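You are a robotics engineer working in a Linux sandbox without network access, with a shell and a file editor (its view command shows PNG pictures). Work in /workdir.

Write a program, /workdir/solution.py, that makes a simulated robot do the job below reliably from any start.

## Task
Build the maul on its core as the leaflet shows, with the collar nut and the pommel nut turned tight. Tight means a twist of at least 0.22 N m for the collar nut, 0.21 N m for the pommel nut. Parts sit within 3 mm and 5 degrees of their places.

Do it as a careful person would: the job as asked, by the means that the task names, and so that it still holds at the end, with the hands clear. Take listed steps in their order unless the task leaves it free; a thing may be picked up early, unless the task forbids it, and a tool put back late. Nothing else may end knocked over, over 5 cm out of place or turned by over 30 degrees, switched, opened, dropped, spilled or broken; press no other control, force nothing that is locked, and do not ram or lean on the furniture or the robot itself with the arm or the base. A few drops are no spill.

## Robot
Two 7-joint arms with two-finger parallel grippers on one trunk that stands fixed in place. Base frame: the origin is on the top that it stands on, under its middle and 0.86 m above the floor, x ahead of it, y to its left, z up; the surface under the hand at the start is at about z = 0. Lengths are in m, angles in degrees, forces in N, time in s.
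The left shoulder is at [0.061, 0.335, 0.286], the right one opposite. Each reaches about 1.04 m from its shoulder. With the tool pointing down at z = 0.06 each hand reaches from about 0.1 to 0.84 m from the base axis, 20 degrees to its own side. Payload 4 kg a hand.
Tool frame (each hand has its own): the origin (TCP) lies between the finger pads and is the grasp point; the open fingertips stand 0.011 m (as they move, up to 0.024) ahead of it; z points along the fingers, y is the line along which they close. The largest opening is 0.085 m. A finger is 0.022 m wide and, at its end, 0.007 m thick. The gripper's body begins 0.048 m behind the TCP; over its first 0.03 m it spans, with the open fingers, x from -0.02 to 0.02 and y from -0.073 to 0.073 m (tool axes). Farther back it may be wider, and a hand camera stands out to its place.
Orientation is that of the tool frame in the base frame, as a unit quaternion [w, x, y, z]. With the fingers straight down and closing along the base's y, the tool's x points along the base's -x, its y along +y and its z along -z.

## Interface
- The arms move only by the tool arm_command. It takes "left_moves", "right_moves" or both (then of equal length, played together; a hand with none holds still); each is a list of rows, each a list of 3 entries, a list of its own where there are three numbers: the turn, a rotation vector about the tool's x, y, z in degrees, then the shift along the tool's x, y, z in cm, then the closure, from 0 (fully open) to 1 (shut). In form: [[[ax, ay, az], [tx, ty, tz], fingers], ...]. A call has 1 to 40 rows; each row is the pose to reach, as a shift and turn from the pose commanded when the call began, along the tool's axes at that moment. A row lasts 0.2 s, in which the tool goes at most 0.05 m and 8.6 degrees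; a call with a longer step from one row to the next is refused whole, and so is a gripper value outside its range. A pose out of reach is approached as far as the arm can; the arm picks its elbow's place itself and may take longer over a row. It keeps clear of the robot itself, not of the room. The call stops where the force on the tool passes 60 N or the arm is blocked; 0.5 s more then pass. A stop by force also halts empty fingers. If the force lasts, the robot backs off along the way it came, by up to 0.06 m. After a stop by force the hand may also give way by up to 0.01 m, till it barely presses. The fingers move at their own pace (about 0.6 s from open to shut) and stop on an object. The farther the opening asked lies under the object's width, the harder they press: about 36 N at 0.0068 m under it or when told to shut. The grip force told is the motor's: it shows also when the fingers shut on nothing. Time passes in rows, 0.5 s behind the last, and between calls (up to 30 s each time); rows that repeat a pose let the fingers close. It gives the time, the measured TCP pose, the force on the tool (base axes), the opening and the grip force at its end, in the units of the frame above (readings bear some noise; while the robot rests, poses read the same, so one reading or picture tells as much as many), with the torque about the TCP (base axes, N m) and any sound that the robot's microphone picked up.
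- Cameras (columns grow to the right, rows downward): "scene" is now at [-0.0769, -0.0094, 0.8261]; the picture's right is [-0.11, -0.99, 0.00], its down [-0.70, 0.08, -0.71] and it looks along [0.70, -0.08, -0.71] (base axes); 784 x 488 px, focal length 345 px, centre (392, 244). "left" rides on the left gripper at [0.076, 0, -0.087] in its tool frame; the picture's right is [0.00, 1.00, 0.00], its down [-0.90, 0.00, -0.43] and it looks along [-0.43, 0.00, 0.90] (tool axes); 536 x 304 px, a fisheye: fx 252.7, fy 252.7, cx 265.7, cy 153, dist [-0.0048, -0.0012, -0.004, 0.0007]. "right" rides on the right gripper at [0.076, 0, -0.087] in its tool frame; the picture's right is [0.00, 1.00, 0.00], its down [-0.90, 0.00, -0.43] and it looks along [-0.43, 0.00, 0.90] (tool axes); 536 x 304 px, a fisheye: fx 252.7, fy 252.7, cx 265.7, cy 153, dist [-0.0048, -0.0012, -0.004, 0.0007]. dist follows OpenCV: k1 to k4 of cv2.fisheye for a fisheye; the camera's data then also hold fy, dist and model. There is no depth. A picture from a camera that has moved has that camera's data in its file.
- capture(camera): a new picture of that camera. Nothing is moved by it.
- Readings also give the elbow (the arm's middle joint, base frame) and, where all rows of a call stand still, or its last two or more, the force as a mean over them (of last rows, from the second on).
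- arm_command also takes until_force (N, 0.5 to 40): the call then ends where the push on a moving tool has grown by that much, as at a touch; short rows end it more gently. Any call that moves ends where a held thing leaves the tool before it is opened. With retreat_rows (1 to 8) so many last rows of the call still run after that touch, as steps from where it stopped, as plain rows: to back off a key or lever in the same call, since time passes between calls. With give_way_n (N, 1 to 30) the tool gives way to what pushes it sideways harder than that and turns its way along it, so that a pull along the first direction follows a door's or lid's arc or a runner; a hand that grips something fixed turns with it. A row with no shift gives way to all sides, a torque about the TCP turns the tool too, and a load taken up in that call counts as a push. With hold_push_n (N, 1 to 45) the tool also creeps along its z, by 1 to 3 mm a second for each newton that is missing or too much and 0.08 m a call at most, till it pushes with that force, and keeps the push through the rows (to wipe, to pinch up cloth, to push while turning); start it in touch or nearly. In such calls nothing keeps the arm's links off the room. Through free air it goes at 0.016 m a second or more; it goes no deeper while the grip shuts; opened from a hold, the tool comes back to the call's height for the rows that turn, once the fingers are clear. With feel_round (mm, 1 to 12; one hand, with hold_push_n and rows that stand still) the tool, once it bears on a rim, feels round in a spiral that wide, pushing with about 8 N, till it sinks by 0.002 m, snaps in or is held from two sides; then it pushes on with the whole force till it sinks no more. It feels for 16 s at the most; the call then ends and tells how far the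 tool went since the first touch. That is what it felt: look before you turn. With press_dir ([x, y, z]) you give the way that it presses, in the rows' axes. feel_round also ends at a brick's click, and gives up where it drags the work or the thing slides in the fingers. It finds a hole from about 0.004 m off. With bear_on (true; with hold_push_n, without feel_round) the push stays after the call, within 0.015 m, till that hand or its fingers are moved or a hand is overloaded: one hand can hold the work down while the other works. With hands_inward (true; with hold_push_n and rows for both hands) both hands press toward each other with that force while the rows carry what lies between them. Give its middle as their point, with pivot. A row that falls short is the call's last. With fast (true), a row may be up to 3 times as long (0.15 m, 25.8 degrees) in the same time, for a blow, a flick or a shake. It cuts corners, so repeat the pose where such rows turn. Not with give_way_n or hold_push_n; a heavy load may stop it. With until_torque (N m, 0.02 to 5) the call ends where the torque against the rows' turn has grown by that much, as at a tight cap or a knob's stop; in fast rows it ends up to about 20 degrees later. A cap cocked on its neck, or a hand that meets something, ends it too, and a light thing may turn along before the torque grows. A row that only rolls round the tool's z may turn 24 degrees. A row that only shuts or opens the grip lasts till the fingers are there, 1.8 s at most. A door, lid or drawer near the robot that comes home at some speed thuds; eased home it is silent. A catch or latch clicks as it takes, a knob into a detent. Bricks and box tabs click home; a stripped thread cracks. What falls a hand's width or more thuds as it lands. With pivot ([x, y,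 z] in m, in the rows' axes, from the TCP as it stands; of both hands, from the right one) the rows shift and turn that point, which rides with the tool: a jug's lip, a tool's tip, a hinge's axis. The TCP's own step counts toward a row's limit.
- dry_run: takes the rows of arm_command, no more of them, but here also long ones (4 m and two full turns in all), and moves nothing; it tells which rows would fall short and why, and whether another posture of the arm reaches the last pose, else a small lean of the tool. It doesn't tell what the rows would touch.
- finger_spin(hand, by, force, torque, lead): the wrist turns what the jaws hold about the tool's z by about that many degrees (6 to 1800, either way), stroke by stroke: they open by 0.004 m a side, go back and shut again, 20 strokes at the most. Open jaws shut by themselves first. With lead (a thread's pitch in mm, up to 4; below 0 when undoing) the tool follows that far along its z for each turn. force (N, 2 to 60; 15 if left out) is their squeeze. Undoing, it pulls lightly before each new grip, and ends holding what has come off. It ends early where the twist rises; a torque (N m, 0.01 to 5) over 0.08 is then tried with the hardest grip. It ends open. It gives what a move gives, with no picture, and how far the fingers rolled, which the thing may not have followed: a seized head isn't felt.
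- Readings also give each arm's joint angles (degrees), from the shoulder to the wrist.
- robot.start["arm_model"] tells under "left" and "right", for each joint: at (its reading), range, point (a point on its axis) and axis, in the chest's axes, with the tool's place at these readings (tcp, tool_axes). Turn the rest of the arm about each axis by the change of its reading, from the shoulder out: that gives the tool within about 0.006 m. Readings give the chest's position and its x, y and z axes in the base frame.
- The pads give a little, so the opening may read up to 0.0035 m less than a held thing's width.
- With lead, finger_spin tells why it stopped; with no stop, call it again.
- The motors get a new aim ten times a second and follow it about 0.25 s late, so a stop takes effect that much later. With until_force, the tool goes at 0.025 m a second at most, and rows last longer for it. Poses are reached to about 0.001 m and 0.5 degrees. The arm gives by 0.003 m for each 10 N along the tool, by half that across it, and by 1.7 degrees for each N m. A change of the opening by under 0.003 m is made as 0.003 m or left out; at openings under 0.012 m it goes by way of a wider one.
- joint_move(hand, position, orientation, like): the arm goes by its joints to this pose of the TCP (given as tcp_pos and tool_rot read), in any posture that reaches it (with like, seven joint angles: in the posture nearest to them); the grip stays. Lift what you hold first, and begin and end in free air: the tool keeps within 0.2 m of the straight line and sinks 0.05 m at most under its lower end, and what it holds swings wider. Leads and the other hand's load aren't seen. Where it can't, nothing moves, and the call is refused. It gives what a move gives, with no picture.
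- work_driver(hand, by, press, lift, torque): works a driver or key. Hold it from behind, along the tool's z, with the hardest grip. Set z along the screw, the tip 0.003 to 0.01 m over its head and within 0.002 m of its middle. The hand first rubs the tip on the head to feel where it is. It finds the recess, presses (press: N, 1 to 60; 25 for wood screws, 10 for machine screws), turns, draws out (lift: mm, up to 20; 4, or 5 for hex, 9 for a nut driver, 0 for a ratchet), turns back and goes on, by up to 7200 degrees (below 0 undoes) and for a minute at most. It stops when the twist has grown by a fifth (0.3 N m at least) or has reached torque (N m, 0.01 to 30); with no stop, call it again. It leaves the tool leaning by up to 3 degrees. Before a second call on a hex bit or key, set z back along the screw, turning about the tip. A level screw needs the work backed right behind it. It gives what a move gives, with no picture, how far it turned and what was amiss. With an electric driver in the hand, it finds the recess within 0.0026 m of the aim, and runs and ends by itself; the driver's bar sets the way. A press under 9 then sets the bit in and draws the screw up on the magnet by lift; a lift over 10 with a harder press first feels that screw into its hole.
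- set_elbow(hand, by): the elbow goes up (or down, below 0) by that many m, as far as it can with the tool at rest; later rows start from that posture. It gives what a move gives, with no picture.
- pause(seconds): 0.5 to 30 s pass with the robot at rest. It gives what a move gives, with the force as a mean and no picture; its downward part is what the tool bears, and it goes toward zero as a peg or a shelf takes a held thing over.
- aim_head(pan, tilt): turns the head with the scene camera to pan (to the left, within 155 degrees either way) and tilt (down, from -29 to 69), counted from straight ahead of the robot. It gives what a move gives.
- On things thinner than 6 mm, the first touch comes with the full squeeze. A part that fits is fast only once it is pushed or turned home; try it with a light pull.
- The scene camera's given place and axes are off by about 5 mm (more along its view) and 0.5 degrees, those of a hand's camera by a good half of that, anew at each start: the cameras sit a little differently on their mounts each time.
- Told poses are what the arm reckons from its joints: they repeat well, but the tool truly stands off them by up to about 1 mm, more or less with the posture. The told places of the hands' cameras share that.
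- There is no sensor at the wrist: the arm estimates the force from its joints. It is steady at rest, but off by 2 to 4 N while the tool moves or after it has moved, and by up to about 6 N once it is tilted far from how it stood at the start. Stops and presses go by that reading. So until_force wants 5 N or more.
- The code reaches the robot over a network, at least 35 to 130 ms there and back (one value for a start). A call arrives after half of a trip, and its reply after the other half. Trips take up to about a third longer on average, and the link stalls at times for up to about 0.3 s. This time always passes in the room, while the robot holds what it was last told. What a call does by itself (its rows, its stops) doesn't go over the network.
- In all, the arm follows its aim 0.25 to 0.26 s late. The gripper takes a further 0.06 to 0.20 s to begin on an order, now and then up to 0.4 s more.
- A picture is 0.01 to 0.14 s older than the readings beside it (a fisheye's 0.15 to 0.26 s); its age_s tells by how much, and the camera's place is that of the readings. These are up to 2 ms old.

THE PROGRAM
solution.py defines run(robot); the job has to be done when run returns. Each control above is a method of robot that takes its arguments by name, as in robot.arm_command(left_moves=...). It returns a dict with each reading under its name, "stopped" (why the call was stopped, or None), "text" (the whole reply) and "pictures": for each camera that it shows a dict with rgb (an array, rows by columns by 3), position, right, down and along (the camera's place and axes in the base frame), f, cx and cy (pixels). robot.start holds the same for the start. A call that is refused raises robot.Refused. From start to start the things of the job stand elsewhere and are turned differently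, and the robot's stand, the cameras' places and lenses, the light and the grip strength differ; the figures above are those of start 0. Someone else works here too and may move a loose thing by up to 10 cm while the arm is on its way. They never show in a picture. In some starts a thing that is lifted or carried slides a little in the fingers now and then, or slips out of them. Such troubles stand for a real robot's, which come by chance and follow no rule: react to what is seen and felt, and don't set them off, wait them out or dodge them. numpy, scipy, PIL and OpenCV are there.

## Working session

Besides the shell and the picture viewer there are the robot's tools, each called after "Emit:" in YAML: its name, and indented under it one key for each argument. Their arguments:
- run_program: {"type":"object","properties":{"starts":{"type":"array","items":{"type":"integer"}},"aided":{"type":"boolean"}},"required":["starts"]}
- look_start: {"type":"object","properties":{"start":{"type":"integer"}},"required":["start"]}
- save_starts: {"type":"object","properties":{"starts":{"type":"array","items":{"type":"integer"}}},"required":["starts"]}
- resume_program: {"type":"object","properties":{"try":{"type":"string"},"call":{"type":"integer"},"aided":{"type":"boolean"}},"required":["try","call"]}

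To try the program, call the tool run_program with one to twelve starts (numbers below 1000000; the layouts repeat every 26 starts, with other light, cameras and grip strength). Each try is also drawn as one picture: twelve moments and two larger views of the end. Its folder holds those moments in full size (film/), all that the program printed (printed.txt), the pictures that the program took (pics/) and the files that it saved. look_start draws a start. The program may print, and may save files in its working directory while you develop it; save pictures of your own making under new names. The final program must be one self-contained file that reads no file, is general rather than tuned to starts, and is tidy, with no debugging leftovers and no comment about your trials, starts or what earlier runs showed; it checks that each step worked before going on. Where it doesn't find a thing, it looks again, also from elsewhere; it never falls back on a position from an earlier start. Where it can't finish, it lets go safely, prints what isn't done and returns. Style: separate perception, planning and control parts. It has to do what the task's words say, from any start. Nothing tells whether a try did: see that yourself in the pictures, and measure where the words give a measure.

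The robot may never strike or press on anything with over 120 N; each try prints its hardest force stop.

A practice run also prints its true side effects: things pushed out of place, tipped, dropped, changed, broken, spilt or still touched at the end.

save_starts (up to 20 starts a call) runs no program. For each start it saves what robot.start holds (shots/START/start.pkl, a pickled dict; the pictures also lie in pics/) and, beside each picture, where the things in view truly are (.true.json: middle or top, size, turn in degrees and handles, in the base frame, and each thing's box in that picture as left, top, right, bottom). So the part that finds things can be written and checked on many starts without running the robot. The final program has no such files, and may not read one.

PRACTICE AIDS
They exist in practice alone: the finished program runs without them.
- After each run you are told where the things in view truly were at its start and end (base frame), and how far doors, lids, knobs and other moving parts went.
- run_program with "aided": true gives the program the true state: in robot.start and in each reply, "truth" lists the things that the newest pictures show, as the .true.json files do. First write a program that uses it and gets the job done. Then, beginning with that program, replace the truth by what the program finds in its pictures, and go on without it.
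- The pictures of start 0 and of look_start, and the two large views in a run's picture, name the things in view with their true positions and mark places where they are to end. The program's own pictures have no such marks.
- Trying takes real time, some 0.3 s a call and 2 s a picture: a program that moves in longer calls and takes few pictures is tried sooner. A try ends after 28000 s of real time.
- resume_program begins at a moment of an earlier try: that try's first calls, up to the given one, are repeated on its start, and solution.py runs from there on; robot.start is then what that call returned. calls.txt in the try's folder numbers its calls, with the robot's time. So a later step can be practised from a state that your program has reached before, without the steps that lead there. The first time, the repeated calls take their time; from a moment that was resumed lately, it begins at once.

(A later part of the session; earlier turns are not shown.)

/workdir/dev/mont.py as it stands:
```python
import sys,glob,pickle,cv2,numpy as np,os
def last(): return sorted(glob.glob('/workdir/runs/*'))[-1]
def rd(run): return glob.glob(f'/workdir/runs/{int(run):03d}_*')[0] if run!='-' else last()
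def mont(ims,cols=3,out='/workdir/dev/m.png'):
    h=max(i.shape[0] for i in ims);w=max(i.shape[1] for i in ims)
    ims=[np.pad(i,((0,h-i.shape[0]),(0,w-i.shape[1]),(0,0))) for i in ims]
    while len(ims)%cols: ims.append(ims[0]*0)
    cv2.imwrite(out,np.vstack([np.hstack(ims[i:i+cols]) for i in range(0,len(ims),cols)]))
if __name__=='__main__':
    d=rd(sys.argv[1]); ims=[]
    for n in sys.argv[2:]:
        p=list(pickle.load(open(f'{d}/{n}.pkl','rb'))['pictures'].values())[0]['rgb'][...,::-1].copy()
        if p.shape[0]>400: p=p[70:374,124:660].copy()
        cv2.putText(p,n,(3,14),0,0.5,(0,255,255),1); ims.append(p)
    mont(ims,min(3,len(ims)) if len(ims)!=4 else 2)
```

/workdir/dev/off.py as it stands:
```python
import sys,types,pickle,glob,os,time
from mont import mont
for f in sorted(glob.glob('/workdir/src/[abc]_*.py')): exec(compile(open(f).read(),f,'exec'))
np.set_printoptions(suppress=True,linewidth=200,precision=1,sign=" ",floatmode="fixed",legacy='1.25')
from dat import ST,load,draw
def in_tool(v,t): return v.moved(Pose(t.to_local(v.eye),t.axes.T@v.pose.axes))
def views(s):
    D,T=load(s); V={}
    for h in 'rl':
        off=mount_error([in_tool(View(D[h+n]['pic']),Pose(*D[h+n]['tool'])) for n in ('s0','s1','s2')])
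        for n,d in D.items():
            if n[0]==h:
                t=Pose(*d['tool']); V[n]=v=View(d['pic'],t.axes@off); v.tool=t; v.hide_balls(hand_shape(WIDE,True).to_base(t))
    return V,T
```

```bash
cd /workdir; cat src/a_head.py src/d_control.py
```

```text
"""Builds the maul on its core: head, collar nut, grip rings, pommel washer and pommel nut.

Perception fits outlines of the known parts to the pictures of the hand cameras. Planning picks
viewpoints, grasps and routes that are in reach and clear of everything seen. Control moves the
hands. The job joins the three and checks every step. Units are m, degrees and N, in the base frame.
"""
import itertools
import math
from collections import Counter
from dataclasses import dataclass
from typing import NamedTuple

import cv2
import numpy as np
from scipy import ndimage
from scipy.linalg import block_diag
from scipy.optimize import linear_sum_assignment
from scipy.spatial.transform import Rotation

# ======================================================================================
# Geometry
# ======================================================================================

MM = 0.001
UP = np.array([0.0, 0.0, 1.0])


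def unit(vector):
    vector = np.asarray(vector, float)
    return vector / np.maximum(np.linalg.norm(vector, axis=-1, keepdims=True), 1e-12)


def at_height(point, z):
    return np.array([point[0], point[1], z])


def level_distance(a, b):
    return math.hypot(a[0] - b[0], a[1] - b[1])


def angle_between(a, b):
    return math.degrees(math.acos(np.clip(a @ b, -1, 1)))


def bearing(vector):
    return math.degrees(math.atan2(vector[1], vector[0]))


def about_up(angle):
    return Rotation.from_euler("z", angle, degrees=True).as_matrix()


def leaning(axis):
    """The shortest turn that takes UP to this unit vector."""
    if axis[2] < -1 + 1e-9:
        return np.diag([1.0, -1.0, -1.0])
    cross = np.array([[0, 0, axis[0]], [0, 0, axis[1]], [-axis[0], -axis[1], 0]])
    return np.eye(3) + cross + cross @ cross / (1 + axis[2])


def tool_axes(heading, pitch):
    """Fingers that lean by pitch from straight down toward heading, the camera on their upper side."""
    return Rotation.from_euler("ZY", [heading, -pitch], degrees=True).as_matrix() @ np.diag([1.0, -1.0, -1.0])


def circle(radius, z=0.0):
    angle = np.linspace(0, 2 * np.pi, 60, endpoint=False)
    return np.column_stack([radius * np.cos(angle), radius * np.sin(angle), np.full(60, z)])


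class Pose(NamedTuple):
    place: np.ndarray
    axes: np.ndarray

    @staticmethod
    def placing(local, point, axes):
        """The pose with these axes whose point local lies at point."""
        return Pose(point - axes @ local, axes)

    def to_base(self, points):
        return self.place + np.asarray(points) @ self.axes.T

    def to_local(self, points):
        return (points - self.place) @ self.axes

    def shifted(self, shift):
        return Pose(self.place + shift, self.axes)

    def turn_to(self, other):
        return Rotation.from_matrix(self.axes.T @ other.axes).as_rotvec(degrees=True)

    def steps_to(self, other, shift=0.04, turn=8.0):
        """Even steps along the straight way to another pose, none longer than shift and turn."""
        way, twist = other.place - self.place, self.turn_to(other)
        count = max(1, math.ceil(np.linalg.norm(way) / shift), math.ceil(np.linalg.norm(twist) / turn))
        return [Pose(self.place + way * t, self.axes @ Rotation.from_rotvec(twist * t, degrees=True).as_matrix())
                for t in np.arange(1, count + 1) / count]


# ======================================================================================
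# The kit and the gripper
# ======================================================================================

class Kind:
    """A turned part.

    profile holds its circles as (radius, height) in mm from the foot up, and bore the radius of its
    hole. colours holds (mean, spread) of its chroma relative to the bench.
    """

    def __init__(self, name, profile, bore=0.0, colours=(), domed=False):
        self.name, self.colours = name, colours
        profile = np.array(profile, float) * MM
        self.radius, self.height = profile.max(0)
        self.width = 2 * self.radius
        self.wall = profile[profile[:, 0] == self.radius, 1].max()
        self.skin = np.vstack([circle(r, z - self.height / 2) for r, z in profile])
        self.reversible = profile[0, 0] == profile[-1, 0]
        self.faces = [[circle(r, z - self.height / 2) for r in (outer, bore * MM) if r]
                      for outer, z in profile[[0] if domed else [0, -1]]]


class Thread(NamedTuple):
    length: float  # from where a nut comes to rest on it down to the nut's seat
    pitch: float


def ring(name, width, height, bore, colours):
    r = width / 2
    return Kind(name, [(r - 0.4, 0), (r, 0.4), (r, height - 0.4), (r - 0.4, height)], bore, colours)


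BRASS = [((0.07, 0.48, -0.15), (0.045, 0.11, 0.3)),
         ((0.14, 0.65, -0.85), (0.06, 0.2, 0.4)),
         ((-0.04, 0.45, 0.42), (0.06, 0.12, 0.1)),
         ((-0.18, 0.0, 0.55), (0.06, 0.3, 0.12))]
RAWHIDE = ring("rawhide ring", 56.3, 26, 6.2, [((-0.01, 0.06, 0.03), (0.04, 0.07, 0.15))])
HEAD_WASHER = ring("head washer", 52, 6, 6.2, BRASS)
COLLAR_NUT = Kind("collar nut", [(19, 0), (19, 12), (14.3, 24)], 6, BRASS)
YELLOW = ring("yellow grip ring", 28.2, 12, 5.2, [((-0.03, 0.38, 0.1), (0.035, 0.12, 0.18))])
RED = ring("red grip ring", 30.4, 12, 5.2, [((0.5, -0.35, -1.1), (0.22, 0.1, 0.35))])
BLUE = ring("blue grip ring", 33, 12, 5.2, [((-0.27, -0.38, 0.1), (0.04, 0.05, 0.2))])
GREEN = ring("green grip ring", 34.7, 12, 5.2, [((-0.37, -0.14, -0.68), (0.08, 0.07, 0.22))])
PINK = ring("pink grip ring", 36.3, 12, 5.2, [((0.14, -0.39, -0.1), (0.06, 0.05, 0.18))])
POMMEL_WASHER = ring("pommel washer", 30, 6, 5.2, BRASS)
DOME = [(14.2 * math.cos(angle), 15 + 9 * math.sin(angle)) for angle in np.linspace(0, 1.53, 12)]
POMMEL_NUT = Kind("pommel nut", [(14.2, 0)] + DOME, 5.2, BRASS, domed=True)
CORE_BASE = ring("core base", 58, 10, 0, BRASS)

HEAD = [RAWHIDE, RAWHIDE, RAWHIDE, HEAD_WASHER]
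GRIP = [YELLOW, RED, BLUE, GREEN, PINK, GREEN, BLUE, RED, YELLOW]
LEAFLET_ORDER = HEAD + [COLLAR_NUT] + GRIP + [POMMEL_WASHER, POMMEL_NUT]

THREADS = {COLLAR_NUT: Thread(0.010, 0.00175), POMMEL_NUT: Thread(0.009, 0.0015)}

ROD_RADIUS = 0.005
ROD_TIP = 0.244
ROD_STEP = 0.108  # the rod is thicker below this height
BOARD_TOP = 0.008
SHEET_WIDTH, SHEET_LENGTH, SHEET_LEAN = 0.46, 0.31, math.radians(30)


@dataclass(eq=False)
class Body:
    """A part of some kind, by its middle and its axis."""
    kind: Kind
    place: np.ndarray
    axis: np.ndarray

    @staticmethod
    def standing(kind, point, z):
        return Body(kind, at_height(point, z + kind.height / 2), UP)

    @property
    def foot(self):
        return self.place - self.axis * self.kind.height / 2

    @property
    def tilt(self):
        return angle_between(self.axis, UP)

    @property
    def lowest(self):
        return self.place[2] + (self.kind.skin @ leaning(self.axis)[2]).min()

    def to_base(self, pose):
        return Body(self.kind, pose.to_base(self.place), pose.axes @ self.axis)

    def to_local(self, pose):
        return Body(self.kind, pose.to_local(self.place), self.axis @ pose.axes)

    def distance(self, points):
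        along = (points - self.place) @ self.axis
        across = np.linalg.norm(points - self.place - along[..., None] * self.axis, axis=-1)
        outside = np.stack([across - self.kind.radius, abs(along) - self.kind.height / 2])
        return np.linalg.norm(np.maximum(outside, 0), axis=0) + np.minimum(outside.max(0), 0)


class Core:
    """The upright core with the parts that sit on it."""

    def __init__(self):
        self.place = None
        self.stack = [CORE_BASE]

    @property
    def top(self):
        return sum(kind.height for kind in self.stack)

    @property
    def missing(self):
        return LEAFLET_ORDER[len(self.stack) - 1:]

    def at(self, z):
        return at_height(self.place, z)

    def bodies(self, place):
        """The stacked parts and, last, the free length of the rod, for a core at this place."""
        r, length = ROD_RADIUS / MM, max(ROD_TIP - self.top, 2 * MM) / MM
        kinds = self.stack + [Kind("rod", [(r, 0), (r, length - 0.8), (r - 0.6, length)])]
        feet = np.cumsum([0] + [kind.height for kind in self.stack])
        return [Body.standing(kind, place, z) for kind, z in zip(kinds, feet)]


WIDE = 0.085
PAD_HALF = 0.011
PAD_THICKNESS = 0.0075
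PAD_EDGES = MM * np.array([[(-10.7, 42.5, -22), (-10.7, 42.5, 6)], [(-7, 42.5, 10.3), (7, 42.5, 10.3)],
                           [(11, 43.5, 7.1), (11, 49, 7.1)], [(11, 49.7, 6), (11, 49.7, -22)],
                           [(11, 44.5, -27), (11, 49, -27)]])  # of an open finger, as its camera sees them


def fingertip(opening):
    """How far the fingertips stand ahead of the TCP."""
    return float(np.interp(opening, [0.01, 0.03, 0.04, 0.056, 0.066, WIDE],
                           [0.025, 0.0241, 0.0233, 0.0202, 0.0181, 0.0115]))


class Balls(NamedTuple):
    """A shape made of balls."""
    centres: np.ndarray
    radii: np.ndarray

    def to_base(self, pose):
        return Balls(pose.to_base(self.centres), self.radii)

    def distance(self, points):
        return (np.linalg.norm(points[..., None, :] - self.centres, axis=-1) - self.radii).min(-1)


def hand_shape(opening, fingers_only=False):
    """Fingers, body, camera and wrist in the tool frame."""
    y, z = opening / 2, fingertip(opening)
    half = [(x, y + 0.0037, z - back, 0.0037) for x in (-0.008, 0, 0.008) for back in (0.003, 0.011, 0.019, 0.027)]
    half += [(0, y + 0.009, z - 0.02, 0.008), (0, y + 0.014, z - 0.046, 0.018)]
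    if not fingers_only:
        half += [(0, 0.04 + opening / 8, -0.055, 0.022), (0, 0.015, -0.068, 0.02), (-0.04, 0.015, -0.092, 0.021),
                 (0.082, 0.01, -0.098, 0.022), (0.082, 0.03, -0.098, 0.022), (0, 0, -0.115, 0.04)]
        half += [(0.052, aside, -back, 0.025) for aside in (0.01, 0.03) for back in (0.11, 0.135, 0.16, 0.185)]
        half += [(0, 0, -back, 0.05) for back in (0.16, 0.2, 0.24, 0.28, 0.32)]
    balls = np.vstack([half, np.array(half) * [1, -1, 1, 1]])
    return Balls(balls[:, :3], balls[:, 3])


# ======================================================================================
# Control
# ======================================================================================

GIVE = 1.7  # degrees for each N m
TOUCH = 6.5  # N


class Setback(Exception):
    """A step didn't work."""


class Slip(Setback):
    """A held part has left the fingers."""


class Blocked(Setback):
    """A hand has met something in a free move."""


class Link:
    """The robot, with its newest readings."""

    def __init__(self, robot):
        self.robot, self.readings = robot, dict(robot.start)

    def call(self, control, **arguments):
        try:
            reply = getattr(self.robot, control)(**arguments)
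        except self.robot.Refused as refusal:
            raise Setback(f"{control} was refused: {refusal}") from refusal
        self.readings.update(reply)
        return reply


class Hand:
    """An arm with its gripper and camera."""

    def __init__(self, link, side):
        self.link, self.side = link, side
        self.name = "left" if side == LEFT else "right"
        self.aim, self.opening = self.pose, WIDE  # as last commanded
        self.posture = None
        self.held = None  # the part between the fingers, in the tool frame
        self.grip = 0.0  # the width at which the fingers last stopped
        self.mount_error = np.zeros(3)

    def reading(self, what):
        return np.array(self.link.readings[f"{self.name}_{what}"], float)

    @property
    def pose(self):
        return Pose(self.reading("tcp_pos"), Rotation.from_quat(np.roll(self.reading("tool_rot"), -1)).as_matrix())

    @property
    def width(self):
        return float(self.reading("grip_width"))

    def shape(self, fingers_only=False):
        """The hand and what it holds, in the tool frame."""
        centres, radii = hand_shape(self.width, fingers_only)
        if self.held:
            radius = max(self.held.kind.height / 2, 0.005)
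            rim = self.held.place + circle(self.held.kind.radius - radius)[::5] @ leaning(-self.held.axis).T
            centres, radii = np.vstack([centres, rim]), np.r_[radii, [radius] * len(rim)]
        return Balls(centres, radii)

    def follow(self, steps, loaded=False, **stops):
        """Goes through the poses and tells whether one of the stops ended the move.

        Rows count from the measured pose, which takes out the arm's error. A hand that is loaded
        is bent away from its aim, so its rows count from that aim.
        """
        closure = float(np.clip(1 - self.opening / WIDE, 0, 1))
        origin = self.aim if loaded else self.pose
        for first in range(0, len(steps), 40):
            chunk = steps[first:first + 40]
            rows = [[origin.turn_to(step).tolist(), (100 * origin.to_local(step.place)).tolist(), closure]
                    for step in chunk]
            stopped = self.link.call("arm_command", **{f"{self.name}_moves": rows}, **stops)["stopped"]
            origin = self.aim = self.pose if stopped else chunk[-1]
            if self.held and self.width < 0.75 * self.grip:
                self.held = None
                raise Slip("it slipped out of the fingers")
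            if stopped and not stops:
                raise Blocked(stopped)
            if stopped:
                return True
        return False

    def move(self, pose, step=0.04, loaded=False):
        self.follow((self.aim if loaded else self.pose).steps_to(pose, step), loaded)

    def settle(self, pose):
        """Goes to a pose and takes out what error remains."""
        self.move(pose)
        if np.linalg.norm(self.pose.place - pose.place) > 0.0006:
            self.move(pose)

    def feel(self, pose, step=0.0015, force=TOUCH):
        """Creeps toward a pose and tells whether it touched something on the way."""
        return self.follow(self.pose.steps_to(pose, step), until_force=force)

    def sound(self, pose, depth):
        """Feels straight down through a pose, by depth at most, and tells how far under it the hand got."""
        self.settle(pose.shifted(UP * 0.004))
        self.follow([pose.shifted(-UP * down) for down in np.arange(-0.003, depth + MM / 2, MM)], until_force=TOUCH)
        return pose.place[2] - self.pose.place[2]

    def wriggle_down(self, pose, radius):
        """Sinks through a pose in shrinking circles, up to a touch."""
        self.follow(helix(pose, (radius, 0), (0.001, -0.004)), until_force=TOUCH)

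    def open(self, opening=WIDE):
        self.held, self.opening = None, opening
        self.follow([self.aim], loaded=True)

    def shut_on(self, kind):
        """Shuts the fingers and tells whether they stopped at that kind's width."""
        self.opening = 0.0
        self.follow([self.aim], loaded=True)
        self.grip = self.width
        return -0.005 < self.grip - kind.width < 0.002

    def angle_from(self, pose):
        """How far the hand is turned about the upright from a pose, anticlockwise."""
        return (pose.axes @ pose.turn_to(self.pose))[2]

    def twist_since(self, unloaded):
        """The clockwise twist that the hand bears, by how far it has given way."""
        return -self.angle_from(unloaded) / GIVE

    def swing_to(self, posture, shift):
        """Goes by the joints to near a posture's rest pose, and tells whether it got there."""
        goal = rest_pose(self.side, posture).shifted(shift)
        try:
            self.link.call("joint_move", hand=self.name, position=goal.place.tolist(), like=POSTURES[posture],
                           orientation=np.roll(Rotation.from_matrix(goal.axes).as_quat(), 1).tolist())
        except Setback:
            return False
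        self.aim = self.pose
        return np.linalg.norm(self.pose.place - goal.place) < 0.02

    def take_posture(self, posture):
        """Changes between working from above and from beside, in free air over the hand's own side."""
        for shift in ([0, 0, 0], [0, 0, 0], [0, 0, 0.06], [0, 0.06 * self.side, 0.06], [-0.05, 0, 0.12]):
            if self.swing_to(posture, shift):
                self.posture = posture
                return
            self.swing_to(self.posture or "beside", shift)
        raise Setback(f"the {self.name} arm can't change its posture")

    def is_in(self, posture):
        """Whether the arm has taken this posture and its wrist hasn't flipped since."""
        return self.posture == posture and self.reading("joint angles")[5] * POSTURES[posture][5] > 0

    def raise_elbow(self):
        """Brings back an elbow that has strayed to a side or toward the bench."""
        inward = self.reading("joint angles")[2]
        aside = inward > 20 if self.posture == "beside" else abs(inward) > 20 and at_ease(self.side, self.pose)
        if aside or self.reading("elbow")[2] < 0.36:
            self.link.call("set_elbow", hand=self.name, by=0.1)

    def picture(self):
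        self.link.call("pause", seconds=0.5)
        return self.link.call("capture", camera=self.name)["pictures"][self.name]
```

```bash
cd /workdir; cat src/c_planning.py
```

```text
# ======================================================================================
# Planning
# ======================================================================================

LEFT, RIGHT = 1, -1
UPPER_ARM, FOREARM, WRIST_BEHIND = 0.42, 0.314, 0.31
REACH = 0.705  # from the shoulder to the wrist
TOPPLED = 42  # the tilt from which a part counts as lying on its side
ASKEW = 0.22  # how far a part's axis may point along the fingers' closing line in a grasp across its wall
POSTURES = {"above": [0, 20, 0, 80, 0, 60, 0], "beside": [-35, 45, -25, 100, 100, -75, -40]}


def shoulder(side):
    return np.array([0.061, 0.335 * side, 0.286])


def wrist_offset(side, pose):
    return pose.to_base([0, 0, -WRIST_BEHIND]) - shoulder(side)


def in_reach(side, pose, stretch=0.0):
    return 0.3 < np.linalg.norm(wrist_offset(side, pose)) <= REACH + stretch


def wrist_angles(side, pose):
    """The hand's roll, the wrist's bend and the forearm's twist at a pose, with the elbow on top."""
    offset = wrist_offset(side, pose)
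    span = np.linalg.norm(offset)
    dip = math.degrees(math.acos(np.clip((span ** 2 + FOREARM ** 2 - UPPER_ARM ** 2) / (2 * span * FOREARM), -1, 1)))
    forearm = tool_axes(bearing(offset), angle_between(unit(offset), -UP) - dip)
    return Rotation.from_matrix(pose.axes.T @ forearm).as_euler("ZYZ", degrees=True)


def at_ease(side, pose):
    """Whether a pose is in reach with the wrist off its limits, and off where it would flip."""
    if not in_reach(side, pose):
        return False
    roll, bend, twist = wrist_angles(side, pose)
    return abs(roll) < 115 and 15 < bend < 110 and abs(twist) < 90


def passable(side, pose):
    """Whether the arm gets through a pose on its way."""
    return in_reach(side, pose, stretch=0.015) and wrist_angles(side, pose)[1] < 116


def pulled_in(side, pose):
    """The pose, shifted level toward the shoulder as far as the reach demands."""
    offset = wrist_offset(side, pose)
    excess = math.hypot(*offset[:2]) - math.sqrt(REACH ** 2 - offset[2] ** 2)
    return pose.shifted(-max(excess, 0) * unit(at_height(offset, 0)))


def heading_to(side, point):
    return bearing(point - shoulder(side))


def rest_pose(side, posture):
    if posture == "above":
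        return Pose(np.array([0.5, 0.35 * side, 0.36]), tool_axes(0, 20))
    return Pose(np.array([0.6, 0.3 * side, 0.32]), tool_axes(-78 * side, 80))


def side_pose(side, point, ahead, pitch=90):
    """A hand that comes from its own side, with point that far ahead of the TCP."""
    return Pose.placing([0, 0, ahead], point, tool_axes(-85 * side, pitch))


def clearance(shape, poses, obstacles):
    """The least gap between a hand at these poses and the obstacles; the fingers may be near the bench."""
    centres = np.array([pose.to_base(shape.centres) for pose in poses])
    gaps = [np.where(shape.radii > 0.015, centres[..., 2] - BOARD_TOP, 1.0)]
    return (np.min(gaps + [thing.distance(centres) for thing in obstacles], 0) - shape.radii).min()


def steps_by_the_front(start, goal, shift):
    """Straight steps to the goal; a wide turn passes the front, since the wrist can't pass the back."""
    first, last = (bearing(np.cross(UP, pose.axes[:, 1])) for pose in (start, goal))
    if abs(last - first) < 150:
        return start.steps_to(goal, shift)
    lean = leaning(-unit(start.axes[:, 2] + goal.axes[:, 2]))
    halfway = Pose((start.place + goal.place) / 2, lean @ tool_axes((first + last) / 2, 0))
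    return start.steps_to(halfway, shift) + halfway.steps_to(goal, shift)


def plan_route(side, start, goal, shape, obstacles):
    """Steps to the goal: straight if that is clear and in reach, else over or round what is in the way."""
    ways = [[start, goal]]
    for z, aside in itertools.product((0.12, 0.31), (0, 0.12)):
        out, back = (pulled_in(side, pose.shifted([0, aside * side, max(z - pose.place[2], 0)]))
                     for pose in (start, goal))
        ways += [[start, out, goal], [start, back, goal], [start, out, back, goal]]
    enough = min(0.018, clearance(shape, [start, goal], obstacles)) - 0.002

    def steps(way, shift):
        return [step for a, b in zip(way, way[1:]) for step in steps_by_the_front(a, b, shift)]

    def worth(way):
        fine = steps(way, 0.015)
        return min(clearance(shape, fine, obstacles), enough), all(passable(side, step) for step in fine), -len(fine)

    return steps(max(ways, key=worth), 0.04)


def plan_survey(side, round_number):
    """High viewpoints over a hand's half of the bench, other ones in each round."""
    dx, dy = [(0, 0), (0.03, -0.08), (-0.05, 0.08)][round_number % 3]
    return [pulled_in(side, Pose(np.array([x + dx, (y + dy) * side - 0.03, 0.3]), tool_axes(0, 25)))
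            for x, y in ((0.56, 0.35), (0.67, 0.22), (0.55, 0.1))]


def plan_close_views(side, point, obstacles):
    """Two low viewpoints that see a point on the bench from directions far apart."""
    found, shape = [], hand_shape(WIDE)
    for turn, pitch, off_middle, across in itertools.product((0, -30, 30, -60, 60), (-5, 10, 25, 40), (8, 20),
                                                             (-0.1, -0.05, 0, 0.05, 0.1)):
        heading, back = heading_to(side, point) + turn, 0.18 * math.tan(math.radians(pitch + off_middle - 25))
        eye = at_height(point, 0.195) + about_up(heading) @ [-back, across, 0]
        pose = Pose.placing([0.076, 0, -0.087], eye, tool_axes(heading, pitch))
        if at_ease(side, pose) and clearance(shape, [pose], obstacles) > 0.015:
            sight = np.linspace(point, eye, 12)[3:]
            hidden = min(thing.distance(sight).min() for thing in obstacles) < 0.008
            found.append((eye, pose, (abs(turn) + abs(pitch - 25)) / 1500 + abs(back) / 5 + hidden / 5))
    pairs = [(min(level_distance(a[0], b[0]), 0.2) - a[2] - b[2], a[1], b[1])
             for a, b in itertools.combinations(found, 2)]
    return list(max(pairs, key=lambda pair: pair[0])[1:]) if pairs else []


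def support_height(part, points):
    """The height of what lies under points near a part; a tilted part leans on a board's edge."""
    tilt = math.acos(min(part.axis[2], 1))
    if tilt < math.radians(9):
        return np.full(len(points), BOARD_TOP if part.foot[2] > 0.003 else 0.0)
    edge = (BOARD_TOP - part.kind.radius * math.sin(tilt)) / math.tan(tilt)
    return np.where((part.foot - points) @ unit(at_height(part.axis, 0)) > edge - 0.002, BOARD_TOP, 0.0)


def held_pitch(held):
    """The hand's pitch at which the part that it holds stands upright."""
    return math.degrees(math.atan2(held.axis[0], -held.axis[2]))


def upright_pose(held, foot, heading):
    """The hand's pose in which the part that it holds stands upright on foot."""
    axes = tool_axes(heading, held_pitch(held))
    return Pose.placing(held.foot, foot, leaning(axes @ held.axis).T @ axes)


def mounting_heading(side, held, core, stretch=0.0):
    """The heading, as near to facing the other hand as the reach allows, to put a part on the rod, or None."""
    if abs(held.axis[1]) > ASKEW or not -10 < held_pitch(held) < 58:
        return None
    return next((-side * heading for heading in range(70, 25, -5)
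                 if in_reach(side, upright_pose(held, core.at(ROD_TIP + 0.015), -side * heading), stretch)), None)


def plan_tip_views(side, held, core, heading):
    """Two viewpoints just behind the rod's tip, turned as for mounting but so that the part doesn't hide the rod."""
    pitch, radius = min(held_pitch(held), 25), held.kind.radius
    above = core.at(ROD_TIP + 0.015 + radius * math.sin(math.radians(held_pitch(held) - pitch)))
    feet = [above + about_up(heading) @ [-radius - 0.016, across * side, 0] for across in (0.02, -0.02)]
    return [Pose.placing(held.foot, foot, tool_axes(heading, pitch)) for foot in feet]


def cheapest(options):
    """The plan of least cost among pairs of cost and plan, or None."""
    return min(options, key=lambda option: option[0])[1] if options else None


class Grasp(NamedTuple):
    pose: Pose
    opening: float
    way_out: np.ndarray


def plan_grasp(side, part, core, obstacles, shunned=()):
    """A grasp across the part's wall, from which it can go onto the rod, or None."""
    kind, options = part.kind, []
    opening = kind.width + 0.014
    shape = hand_shape(opening)
    corners = np.array([(x, sign * (width / 2 + out), fingertip(width)) for x in (-PAD_HALF, PAD_HALF)
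                        for sign in (-1, 1) for out in (0, PAD_THICKNESS) for width in (opening, kind.width)])
    for turn, pitch in itertools.product(range(-100, 101, 10), range(0, 51, 5)):
        heading = turn - 20 * side
        pad_end = [-0.006 * min(pitch / 25, 1), 0, fingertip(kind.width)]
        pose = Pose.placing(pad_end, part.foot, leaning(part.axis) @ tool_axes(heading, pitch))
        tips = pose.to_base(corners)
        raised = max((support_height(part, tips) - tips[:, 2]).max() / part.axis[2] + min(kind.wall / 8, 0.002), 0)
        pose = pose.shifted(part.axis * raised)
        poses = [pose.shifted(part.axis * out) for out in (0, 0.015, 0.03, kind.height + 0.025)]
        if not all(in_reach(side, p) for p in poses) or mounting_heading(side, part.to_local(pose), core) is None:
            continue
        gap, overlap = clearance(shape, poses, obstacles), kind.wall - raised
        if gap > 0 and overlap > 0.001:
            cost = (abs(pitch - 13) / 20 + abs(heading - heading_to(side, part.place)) / 150
                    + 300 * max(0.007 - gap, 0) + 0.012 / overlap + 3 * (not at_ease(side, pose))
                    + sum(np.linalg.norm(pose.turn_to(other)) < 25 for other in shunned))
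            options.append((cost, Grasp(pose, opening, part.axis)))
    return cheapest(options)


def plan_rescue(side, part, obstacles, shunned=()):
    """Any grasp that lifts a part which lies toppled or in an awkward place, askew if need be; or None."""
    kind, options = part.kind, []
    middle = part.foot + part.axis * kind.wall / 2
    skin = Pose(part.place - middle, leaning(part.axis)).to_base(kind.skin)
    for turn, pitch in itertools.product(range(0, 360, 10), range(-40, 61, 5)):
        axes = tool_axes(bearing(part.axis) + turn, pitch)
        pose = Pose.placing([0, 0, fingertip(kind.width) - 0.006], middle, axes)
        poses = [pose.shifted(UP * out) for out in (0, 0.015, 0.03, 0.05)]
        if not all(at_ease(side, p) for p in poses):
            continue
        opening, skew = 2 * abs(skin @ axes[:, 1]).max() + 0.011, abs(axes[:, 1] @ part.axis)
        gap = clearance(hand_shape(opening), poses, obstacles)
        if gap > 0:
            unhandy = 200 + abs(pitch - 15) if skew > ASKEW else abs(held_pitch(part.to_local(pose)) - 15) + 100 * skew
            cost = (unhandy / 20 + 500 * max(0.005 - gap, 0)
                    + sum(np.linalg.norm(pose.turn_to(other)) < 15 for other in shunned))
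            options.append((cost, Grasp(pose, opening, UP)))
    return cheapest(options)


def plan_set_down(side, start, held, core, obstacles):
    """A pose that leaves a held part on a free spot beside the core: upright, else on its side; or None."""
    spots = [core.at(0) + [x, y * side, 0] for x in (-0.07, 0, 0.07) for y in np.arange(0.13, 0.45, 0.06)]
    spots.sort(key=lambda spot: level_distance(spot, start.place) / 10
               - min([0.06] + [thing.distance(spot + UP * 0.015) for thing in obstacles]))
    shape, roll, options = hand_shape(held.kind.width + 0.014), wrist_angles(side, start)[0], []
    for spot, heading, pitch in itertools.product(spots[:6], range(0, 360, 15), range(-40, 61, 5)):
        axes = tool_axes(heading, pitch)
        part = Body(held.kind, spot, axes @ held.axis)
        pose = Pose.placing(held.place, spot + UP * (BOARD_TOP - part.lowest), axes)
        if ((part.tilt < 32 or 80 < part.tilt < 112) and at_ease(side, pose)
                and abs(wrist_angles(side, pose)[0] - roll) < 150
                and clearance(shape, [pose, pose.shifted(UP * 0.05)], obstacles) > 0.006):
            facing_away = part.axis @ unit(at_height(spot - shoulder(side), 0))
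            unhandy = 150 * abs(facing_away + 0.3) if part.tilt > TOPPLED else 0
            options.append((part.tilt + unhandy + np.linalg.norm(start.turn_to(pose)) / 20, pose))
    return cheapest(options)


def orbit(pose, centre, angle):
    """The pose, turned about the upright line through centre."""
    return Pose(centre + about_up(angle) @ (pose.place - centre), about_up(angle) @ pose.axes)


def arc(pose, centre, first, last):
    """Steps of an orbit from one angle to another."""
    return [orbit(pose, centre, angle) for angle in np.linspace(first, last, math.ceil(abs(last - first) / 8) + 1)]


def helix(pose, radii, heights, turns=5):
    """Steps round the upright through a pose; radii and heights each give the first and the last."""
    return [pose.shifted(about_up(60 * n) @ [radius, 0, z])
            for n, (radius, z) in enumerate(np.linspace(*zip(radii, heights), 6 * turns))]


def plan_sweep(side, pose, centre, shape, obstacles):
    """How far a hand can orbit from this pose: (clockwise as a negative angle, anticlockwise)."""
    def free(angle):
        turned = orbit(pose, centre, angle)
        return abs(angle) <= 70 and in_reach(side, turned) and clearance(shape, [turned], obstacles) > 0.012

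    return [max(itertools.takewhile(free, itertools.count(step, step)), key=abs, default=0) for step in (-2, 2)]
```

```bash
cd /workdir; cat src/b_perception.py
```

```text
# ======================================================================================
# Perception
# ======================================================================================

CELL = 0.0015
BENCH = np.stack(np.meshgrid(np.arange(0.33, 0.96, CELL), np.arange(-0.62, 0.58, CELL), indexing="ij"), -1)
COARSE_TO_FINE = (3, 3, 2, 2, 1, 1, 1, 0, 0, 0, 0, 0)
CHANCE = 0.25  # the share of an outline that clutter alone may match
SURE = 0.33  # the share that tells a thing is there
CLEAR = 0.42  # the share that tells just where it is
ANY_WAY = [-UP] + [-tool_axes(heading, tilt)[:, 2] for heading in range(0, 360, 30) for tilt in (45, 90, 135)]


def sample(image, pixels):
    pixels = np.asarray(pixels, np.float32)
    found = cv2.remap(image, pixels.reshape(-1, pixels.shape[-2], 2), None, cv2.INTER_LINEAR)
    return found.reshape(pixels.shape[:-1] + image.shape[2:])


def chroma(rgb):
    """Red over green, green over blue and green itself, as logarithms."""
    red, green, blue = np.moveaxis(np.log(np.asarray(rgb, float) + 4), -1, 0)
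    return np.stack([red - green, green - blue, green], -1)


def edge_field(rgb, clear):
    """Edges as vectors at twice their normal's angle: about 1 long on any distinct edge, 0 off it."""
    lab = cv2.cvtColor(rgb.astype(np.float32) / 255, cv2.COLOR_RGB2Lab)
    lab = cv2.GaussianBlur(lab * np.float32([1, 1.5, 1.5]), (0, 0), 0.8)
    field = (((cv2.Scharr(lab, -1, 1, 0) + 1j * cv2.Scharr(lab, -1, 0, 1)) / 32) ** 2).sum(-1)
    field *= clear / (cv2.dilate(abs(field), np.ones((3, 3))) + 9 * np.median(abs(field[clear > 0])) + 1e-6)
    return np.dstack([field.real, field.imag])


class View:
    """A picture of a fisheye hand camera, with the camera's pose."""

    def __init__(self, picture, shift=0.0):
        self.rgb = np.asarray(picture["rgb"])
        axes = Rotation.from_matrix(np.column_stack([picture[k] for k in ("right", "down", "along")]))
        self.pose = Pose(np.array(picture["position"], float) + shift, axes.as_matrix())
        self.focal = np.array([picture["f"], picture["fy"]])
        self.centre = np.array([picture["cx"], picture["cy"]])
        self.bend = np.r_[1, picture["dist"]][::-1]
        self.clear = np.ones(self.rgb.shape[:2], np.float32)
        self._edges = {}
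        self._bench = None

    @property
    def eye(self):
        return self.pose.place

    def project(self, points):
        local = self.pose.to_local(points)
        across = np.maximum(np.hypot(local[..., 0], local[..., 1]), 1e-12)
        angle = np.arctan2(across, local[..., 2])
        scale = angle * np.polyval(self.bend, angle ** 2) / across
        return local[..., :2] * scale[..., None] * self.focal + self.centre

    def moved(self, pose):
        """The same picture as if taken from another pose."""
        view = object.__new__(View)
        view.__dict__.update(self.__dict__, pose=pose)
        return view

    def seen_from(self, frame):
        return self.moved(Pose(frame.to_local(self.eye), frame.axes.T @ self.pose.axes))

    def hide(self, points):
        """Leaves out of all matching what the hull of these points covers."""
        cv2.fillConvexPoly(self.clear, cv2.convexHull(np.int32(np.round(self.project(points)))), 0)
        self._edges.clear()

    def hide_balls(self, balls):
        for centre, radius in zip(*balls):
            if unit(self.pose.to_local(centre))[2] > 0.3:
                self.hide(centre + circle(radius) @ leaning(unit(self.eye - centre)).T)

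    def shows(self, point, radius=0.015):
        return sample(self.clear, self.project(point + circle(radius))).min() > 0.99

    def edges(self, blur):
        if blur not in self._edges:
            self._edges[blur] = (cv2.GaussianBlur(self.edges(0), (0, 0), blur) * math.hypot(1, blur) if blur
                                 else edge_field(self.rgb, self.clear))
        return self._edges[blur]

    def from_above(self, z):
        """The picture laid out over the bench at height z, and where that is valid."""
        pixels = self.project(np.dstack([BENCH, np.full(BENCH.shape[:2], z)]))
        return sample(self.rgb, pixels), sample(self.clear, pixels) > 0.99

    def colour(self, rgb):
        """Chroma relative to the wooden bench, which takes out exposure and colour cast."""
        if self._bench is None:
            plan, valid = self.from_above(0.0)
            shades = chroma(plan[valid & (abs(BENCH - [0.66, 0]) < [0.21, 0.53]).all(-1)])
            self._bench = np.median(shades[shades[:, 2] >= np.percentile(shades[:, 2], 60)], 0)
        return chroma(rgb) - self._bench


def along_loop(loop, eye):
    """Points and tangents along a closed line, about three pixels apart."""
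    loop = np.vstack([loop, loop[:1]])
    run = np.r_[0, np.cumsum(np.linalg.norm(np.diff(unit(loop - eye), axis=0), axis=1))]
    at = np.interp(np.linspace(0, run[-1], int(run[-1] / 0.012) + 4, endpoint=False), run, np.arange(len(run)))
    step = np.diff(loop, axis=0)[at.astype(int)]
    return loop[at.astype(int)] + step * (at % 1)[:, None], unit(step)


def outline(body, eye):
    """Points and tangents of the edges that a body shows: its silhouette, and rim and bore of a face."""
    kind, frame = body.kind, Pose(body.place, leaning(body.axis))
    eye = frame.to_local(eye)
    seen = (eye - kind.skin) @ leaning(unit(eye))
    hull = cv2.convexHull(np.float32(1000 * seen[:, :2] / seen[:, 2:]), returnPoints=False).ravel()
    points, tangents = along_loop(kind.skin[hull], eye)
    for rims in kind.faces:
        radius, _, z = rims[0][0]
        if unit(eye - UP * z)[2] * np.sign(z) > 0.2:
            on_face = eye + (points - eye) * (z - eye[2]) / (points[:, 2:] - eye[2])
            apart = np.hypot(on_face[:, 0], on_face[:, 1]) > radius + 0.01 * np.linalg.norm(eye)
            curves = [(points[apart], tangents[apart])] + [along_loop(rim, eye) for rim in rims]
            points, tangents = (np.vstack(part) for part in zip(*curves))
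    return frame.to_base(points), tangents @ frame.axes.T


def match(edges, views, place, axis, changes, blur):
    """How many outline points lie on picture edges after each small change, and how many are in sight.

    A change is a shift along x, y, z and a turn about them.
    """
    matched, in_sight = 0.0, 0.0
    for view in views:
        points, tangents = edges(place, axis, view.eye)
        ways = ([tangents] + [np.broadcast_to(way, points.shape) for way in np.eye(3)]
                + [np.cross(way, points - place) for way in np.eye(3)])
        pixels = view.project(points)
        slopes = (view.project(points + 1e-5 * np.array(ways)) - pixels) / 1e-5
        twice = 2 * np.arctan2(slopes[0, :, 0], -slopes[0, :, 1])
        found = sample(view.edges(blur), pixels + np.tensordot(changes, slopes[1:], 1))
        matched = matched + found.reshape(len(changes), -1) @ np.column_stack([np.cos(twice), np.sin(twice)]).ravel()
        in_sight += sample(view.clear, pixels).sum()
    return matched, in_sight


class Fit(NamedTuple):
    place: np.ndarray
    axis: np.ndarray
    share: float  # of the outline that lies on picture edges
    evidence: float  # outline points matched beyond chance


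def by_evidence(found):
    return found.evidence


def fit(edges, views, place, axis, shift, tilt, blurs=COARSE_TO_FINE):
    """Lays an outline onto the pictures' edges by a narrowing search round a guess.

    edges(place, axis, eye) gives the outline; shift and tilt tell how uncertain the guess is.
    """
    def changed(change):
        return place + change[:3], Rotation.from_rotvec(change[3:]).apply(axis)

    random = np.random.default_rng(0)
    spread = block_diag(np.eye(3) * shift, math.radians(tilt) * leaning(axis).T[:2])
    mean, cloud = np.zeros(5), np.eye(5)
    for blur in blurs:
        steps = random.standard_normal((150, 5)) @ np.linalg.cholesky(cloud).T
        steps = np.vstack([steps, -steps])
        matched, _ = match(edges, views, *changed(mean @ spread), steps @ spread, blur)
        best = steps[np.argsort(0.5 * ((mean + steps) ** 2).sum(1) - matched)[:24]]
        mean, cloud = mean + best.mean(0), 0.15 * cloud + 0.85 * best.T @ best / len(best)
    found = changed(mean @ spread)
    matched, in_sight = match(edges, views, *found, np.zeros((1, 6)), 0)
    return Fit(*found, matched[0] / max(in_sight, 15), matched[0] - CHANCE * in_sight)


def fit_body(body, views, shift, tilt=0, blurs=COARSE_TO_FINE):
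    return fit(lambda place, axis, eye: outline(Body(body.kind, place, axis), eye),
               views, body.place, body.axis, shift, tilt, blurs)


def fit_fallen(body, views):
    """Fits a body that may lie any way up."""
    rough = []
    for axis in [UP] + ANY_WAY:
        guess = Body(body.kind, body.place, axis)
        guess.place = guess.place + UP * (BOARD_TOP / 2 - guess.lowest)
        rough.append(fit_body(guess, views, 0.005, 12, blurs=(3, 2, 2, 1, 1)))
    return max((fit_body(Body(body.kind, found.place, found.axis), views, 0.002, 10)
                for found in sorted(rough, key=by_evidence)[-5:]), key=by_evidence)


def fit_upright(bodies, views, shift):
    """Fits upright bodies as one; the fit's place is how far they are off."""
    def edges(offset, _, eye):
        curves = [outline(Body(body.kind, body.place + offset, UP), eye) for body in bodies]
        return [np.vstack(part) for part in zip(*curves)]

    return fit(edges, views, np.zeros(3), UP, shift, 0)


def mount_error(views):
    """How far a camera sits off its told place, from views in the tool frame of its open fingers."""
    ends = np.vstack([PAD_EDGES, PAD_EDGES * [1, -1, 1]])
    points = np.linspace(ends[:, 0], ends[:, 1], 10).reshape(-1, 3)
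    tangents = np.tile(unit(ends[:, 1] - ends[:, 0]), (10, 1))
    found = fit(lambda place, *_: (place + points, tangents), views, np.zeros(3), UP, 0.004, 0,
                (5, 5) + COARSE_TO_FINE)
    return -found.place


def round_spots(views, z, radii):
    """Places at height z where a circle of one of these radii shows, the clearest first."""
    row, column = np.mgrid[-24:25, -24:25]
    kernels = []
    for radius in [0.0056, *radii]:
        band = np.exp(-0.5 * (np.hypot(row, column) - radius / CELL) ** 2)
        kernels.append(band * np.exp(2j * np.arctan2(row, column)) / band.sum())
    peaks = []
    for view in views:
        plan, valid = view.from_above(z)
        field = edge_field(plan, valid & (np.linalg.norm(BENCH - view.eye[:2], axis=-1) < 0.9 * (view.eye[2] - z)))
        bore, *rims = [cv2.filter2D(field[..., 0], -1, k.real) + cv2.filter2D(field[..., 1], -1, k.imag)
                       for k in kernels]
        roundness = np.max(rims, 0) + 0.5 * np.maximum(bore, 0)
        peak = (roundness == ndimage.maximum_filter(roundness, 15)) & (roundness > 0.28)
        peaks += zip(roundness[peak], BENCH[peak])
    spots = []
    for _, spot in sorted(peaks, key=lambda peak: -peak[0]):
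        if all(level_distance(spot, other) > 0.01 for other in spots):
            spots.append(at_height(spot, z))
    return spots


def colour_misfit(body, views):
    """By how many spreads the colour of the body's upper side is off its kind's."""
    if abs(body.axis[2]) > 0.5:
        points = body.place + circle(0.01, math.copysign(body.kind.height / 2, body.axis[2])) @ leaning(body.axis).T
    else:
        points = body.place + circle(0.003, body.kind.radius - 0.002)
    shades = [np.median(view.colour(sample(view.rgb, view.project(points))), 0) for view in views]
    return np.mean([min(6, *(np.linalg.norm((shade - mean) / spread) for mean, spread in body.kind.colours))
                    for shade in shades])


class Sighting:
    """Something loose near a spot: how it lies, and how well it fits, if taken for each kind."""

    def __init__(self, spot, kinds, views, fallen=None):
        self.bodies, self.merits, fits = {}, {}, {}
        for kind in dict.fromkeys(kinds if views else ()):
            guess = Body.standing(kind, spot, BOARD_TOP - 0.0015)
            if kind is fallen or colour_misfit(guess, views) < 5.5:
                found = fit_body(guess, views, 0.003, 12)
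                if kind is fallen:
                    turned = fit_fallen(guess, views)
                    if turned.share * turned.evidence > 1.2 * found.share * found.evidence:
                        found = turned
                if found.share > CHANCE:
                    axis = -found.axis if kind.reversible and found.axis[2] < 0 else found.axis
                    fits[kind], self.bodies[kind] = found, Body(kind, found.place, axis)
        for kind, found in fits.items():
            best = max(fits.values(), key=by_evidence)
            self.merits[kind] = (best.share * found.evidence / best.evidence
                                 - 0.02 * colour_misfit(self.bodies[kind], views) ** 2)
        self.merit = max(self.merits.values(), default=0.0)

    @property
    def body(self):
        return self.bodies[max(self.merits, key=self.merits.get)]


def find_loose(views, kinds, is_free, fallen=None):
    """Sightings of parts of these kinds at the spots that is_free allows; the fallen kind may lie any way up."""
    spots = filter(is_free, round_spots(views, 0.02, (0.014, 0.016, 0.018, 0.025, 0.027, 0.029)))
    sightings = [Sighting(spot, kinds, [v for v in views if unit(v.eye - spot)[2] > 0.7 and v.shows(spot)], fallen)
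                 for spot in spots]
    kept = []
    for new in sorted(sightings, key=lambda sighting: -sighting.merit):
        if new.merit > CHANCE and all(old.body.distance(new.body.place) > 0.008 for old in kept):
            kept.append(new)
    return kept


def likeliest(kind, sightings, missing):
    """The clearest sighting that goes to this kind when all missing parts are shared out, or None."""
    merits = np.array([[max(s.merits.get(k, 0), 0) for s in sightings] for k in missing])
    pairs = [(merits[row, column], column) for row, column in zip(*linear_sum_assignment(-merits))
             if missing[row] is kind and merits[row, column] > max(0.2, 0.7 * sightings[column].merit)]
    return sightings[max(pairs)[1]] if pairs else None


def find_held(expected, views, side_view=None):
    """How a part lies between the fingers, from views of their own camera, or None.

    The grasp tells tilt and distance better than those views do; it takes a clear contradiction by
    them or by the side view to change either.
    """
    camera = views[-1].pose
    sight = Pose(camera.place, camera.axes @ leaning(unit(camera.to_local(expected.place))))
    views, expected = [view.moved(camera).seen_from(sight) for view in views], expected.to_local(sight)

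    def turned(angle):
        axis = Rotation.from_euler("x", angle, degrees=True).apply(expected.axis)
        for slide in (0, 0.003):
            own = fit_body(Body(expected.kind, expected.place, axis), views, (0.001, 0.003, slide))
            if own.share >= SURE:
                break
        body = Body(expected.kind, own.place, axis).to_base(sight)
        if own.share < SURE or not side_view:
            return 0.0, body if own.share >= SURE else None
        seen = fit_body(body, [side_view], (0.001, 0, 0.002))
        rise = seen.place[2] - body.place[2]
        if seen.share > CLEAR and abs(rise) > 0.0025:
            body.place = body.place + sight.axes[:, 2] * rise / sight.axes[2, 2]
        return seen.share, body

    share, body = turned(0)
    if side_view and share < SURE:
        better, other = max(map(turned, (-32, -24, -16, -8, 8, 16, 24, 32)), key=lambda pair: pair[0])
        if better > max(share + 0.1, SURE):
            return other
    return body


def find_on_rod(kind, core, view, expected):
    """How far a part of this kind stands above the stack, or None; the gap expected needs less proof."""
    def fit_at(gap):
        return fit_body(Body.standing(kind, core.place, core.top + gap), [view], (0.0007, 0.0012, 0.001),
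                        blurs=(1, 1, 0, 0))

    fits = [found for found in map(fit_at, np.arange(0, ROD_TIP - core.top - 0.004, 0.004))
            if found.share > SURE and found.evidence > 9]
    found = max(fits + [fit_at(expected)], key=by_evidence)
    needed = 0.44 if kind is HEAD_WASHER else 0.22  # the ring under that washer matches much of its outline
    return found.place[2] - kind.height / 2 - core.top if found.share > needed else None


def landmarks(core, place):
    """What tells the core from afar: its uppermost wide disc and its rod."""
    *stacked, rod = core.bodies(place)
    return [[body for body in stacked if body.kind.radius > 0.025][-1], rod]


def find_core(views, core):
    """Where the core stands, or None."""
    disc = landmarks(core, np.zeros(3))[0]
    spots = round_spots(views, disc.place[2] + disc.kind.height / 2, (disc.kind.radius,))
    if core.place is not None:
        spots.append(core.place)
    fits = [(fit_upright(landmarks(core, spot), views, (0.003, 0.003, 0.001)), spot) for spot in spots]
    fits = [(found.evidence, spot + found.place) for found, spot in fits if found.share > CHANCE + 0.05]
    return max(fits, key=lambda pair: pair[0])[1] if fits else None


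class Leaflet(NamedTuple):
    """The sheet that leans toward the robot: x points ahead from the middle of its foot, y along it."""
    foot: Pose
    half_width: float

    def covers(self, point):
        x, y, _ = self.foot.to_local(point)
        return x < 0 and abs(y) < self.half_width - x

    def distance(self, points):
        local, slope = self.foot.to_local(points), np.array([-math.sin(SHEET_LEAN), 0, math.cos(SHEET_LEAN)])
        nearest = np.clip(local @ slope, 0, SHEET_LENGTH)[..., None] * slope
        nearest[..., 1] = np.clip(local[..., 1], -self.half_width, self.half_width)
        return np.linalg.norm(local - nearest, axis=-1)


def find_leaflet(views):
    """The leaflet, from the straight far border of its grey paper, or None."""
    paper = np.zeros(BENCH.shape[:2], bool)
    for view in views:
        plan, valid = view.from_above(0.0)
        grey = (abs(view.colour(cv2.medianBlur(plan, 7)) - [-0.13, -0.24, 0.0]) < [0.07, 0.1, 0.35]).all(-1)
        paper |= ndimage.binary_opening(grey & valid, np.ones((9, 31)))
    paper &= (abs(BENCH) < [0.62, 0.48]).all(-1)
    points = BENCH[ndimage.binary_propagation(paper & (BENCH[..., 0] < 0.38), mask=paper)]
    if len(points) < 1000:
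        return None
    borders = []
    for axes in map(about_up, range(-35, 36)):
        local = points @ axes[:2, :2]
        far = np.percentile(local[:, 0], 99.5)
        borders.append((local[local[:, 0] > far - 0.012, 1], far, axes))
    along, far, axes = max(borders, key=lambda border: len(border[0]))
    middle, half = (along.max() + along.min()) / 2, (along.max() - along.min()) / 2
    return Leaflet(Pose(axes @ [far, middle, 0], axes), max(half, SHEET_WIDTH - half))
```

View /workdir/start0/pics/000_scene.png

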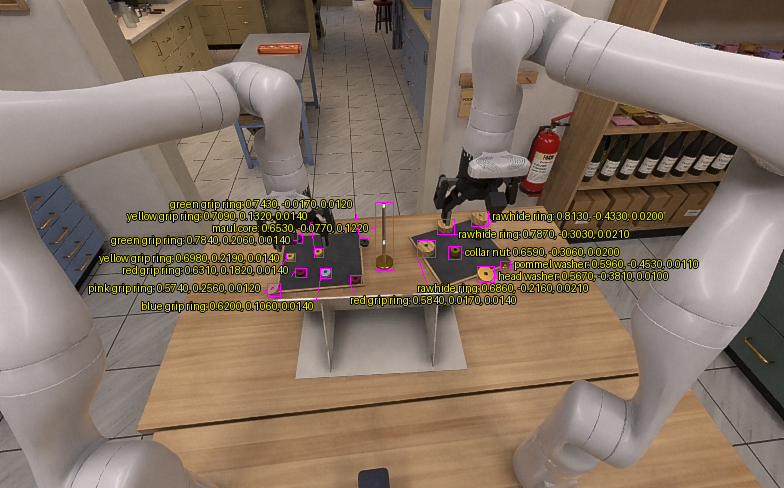

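```bash
cd /workdir; ls; ls dev | tr '\n' ' '; echo; ls tries 2>/dev/null | tail -15; cat dev/mk.py; cat dev/rv.py; cat dev/ends.py
```

```text
dev
pics
runs
shots
solution.py
src
src_v1
src_v2
src_v3
src_v4
src_v5
start0
al.pkl base.py cache_018_start9.json cache_019_start0.json cache_019_start17.json cache_019_start18.json cache_019_start2.json cache_019_start21.json cache_019_start23.json cache_019_start24.json cache_019_start25.json cache_020_start26.json cache_020_start27.json cache_020_start29.json cache_020_start30.json cache_020_start38.json cache_020_start40.json cache_020_start41.json cache_020_start42.json cache_020_start44.json cache_020_start46.json cache_020_start47.json cache_020_start50.json cache_023_start53.json cache_023_start54.json cache_023_start57.json cache_023_start58.json cache_023_start59.json cache_023_start60.json cache_023_start69.json cache_023_start71.json ctl0.py dat.py det.py e1.py e2.py e3.py e4.py e5.py e6.py e7.py e8.py ends.py he.pkl held.pkl hook.py keep.pkl kin.py lst.py lst.txt lv.py m.png mk.py mont.py mont2.py off.py per.py pl.py pv.py rep.py rv.py sl st.py t1.py t10.py t11.py t12.py t13.py t14.py t15.py t16.py t17.py t2.py t20.py t21.py t22.py t23.py t24.out t24.py t25.py t26.py t27.py t28.py t29.py t3.py t30.py t31.py t32.py t33.py t34.py t35.py t36.py t37.py t4.py t5.py t6.py t7.py t8.py t9.py tw.py ws.py x1.py x2.py x3.py x4.py x5.py x6.py x7.py 
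"""mk.py [final | STOP [try step]]"""
import sys,glob,pickle,base64
s=''.join(open(f).read() for f in sorted(glob.glob('/workdir/src/[a-e]_*.py')))
a=sys.argv[1:]
if a[:1]!=['final']:
    s+=open('/workdir/dev/hook.py').read()+f"STOP={a[0] if a else 99}\nRESUME=None\n"
    if len(a)>2:
        b=open(f'/workdir/runs/{a[1]}/state{int(a[2]):02d}.pkl','rb').read(); print('resume at call',pickle.loads(b)['n'])
        s+=f"RESUME=pickle.loads(base64.b64decode({base64.b64encode(b)!r}))\n"
    if len(a) in (2,4): s+=open(a[-1]).read()
compile(s,'s','exec'); open('/workdir/solution.py','w').write(s)
from off import *
import json
CAM=Pose(np.array([.076,0,-.087]),Rotation.from_matrix(np.array([[0,1,0],[-.9,0,-.43],[-.43,0,.9]]).T).as_matrix())
def raw(run,a):
    b=f"/workdir/runs/{run}/pics/{int(a[:-1]):03d}_{dict(l='left',r='right')[a[-1]]}"; d=json.load(open(b+'.json')); d['rgb']=cv2.imread(b+'.png')[...,::-1].copy(); return d
def tool_of(run,a,first):
    v0=View(raw(run,first)); t0=plan_survey(RIGHT if a[-1]=='r' else LEFT,0)[0]; c=v0.seen_from(t0).pose
    p=View(raw(run,a)).pose; ax=p.axes@c.axes.T; return Pose(p.place-ax@c.place,ax)
def rv(run,names,survey,width=WIDE):
    me=mount_error([View(raw(run,a)).seen_from(tool_of(run,a,survey[0])) for a in survey]); out=[]
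    for a in names:
        t=tool_of(run,a,survey[0]); v=View(raw(run,a),t.axes@me); v.tool=t; v.hide_balls(hand_shape(width,True).to_base(t)); out.append(v)
    return out
import sys,glob,cv2,numpy as np,re
from mont import mont
ims=[]
for d in sorted(glob.glob(f'/workdir/runs/{sys.argv[1]}_*')):
    f=max(glob.glob(d+'/pics/*_left.png'),key=lambda f:int(f.split('/')[-1].split('_')[0]))
    im=cv2.resize(cv2.imread(f)[:, 200:335],None,fx=1.55,fy=1.55,interpolation=cv2.INTER_CUBIC); cv2.putText(im,d.split('start')[-1],(3,18),0,0.6,(0,255,255),2); ims.append(im)
mont(ims,6)
```

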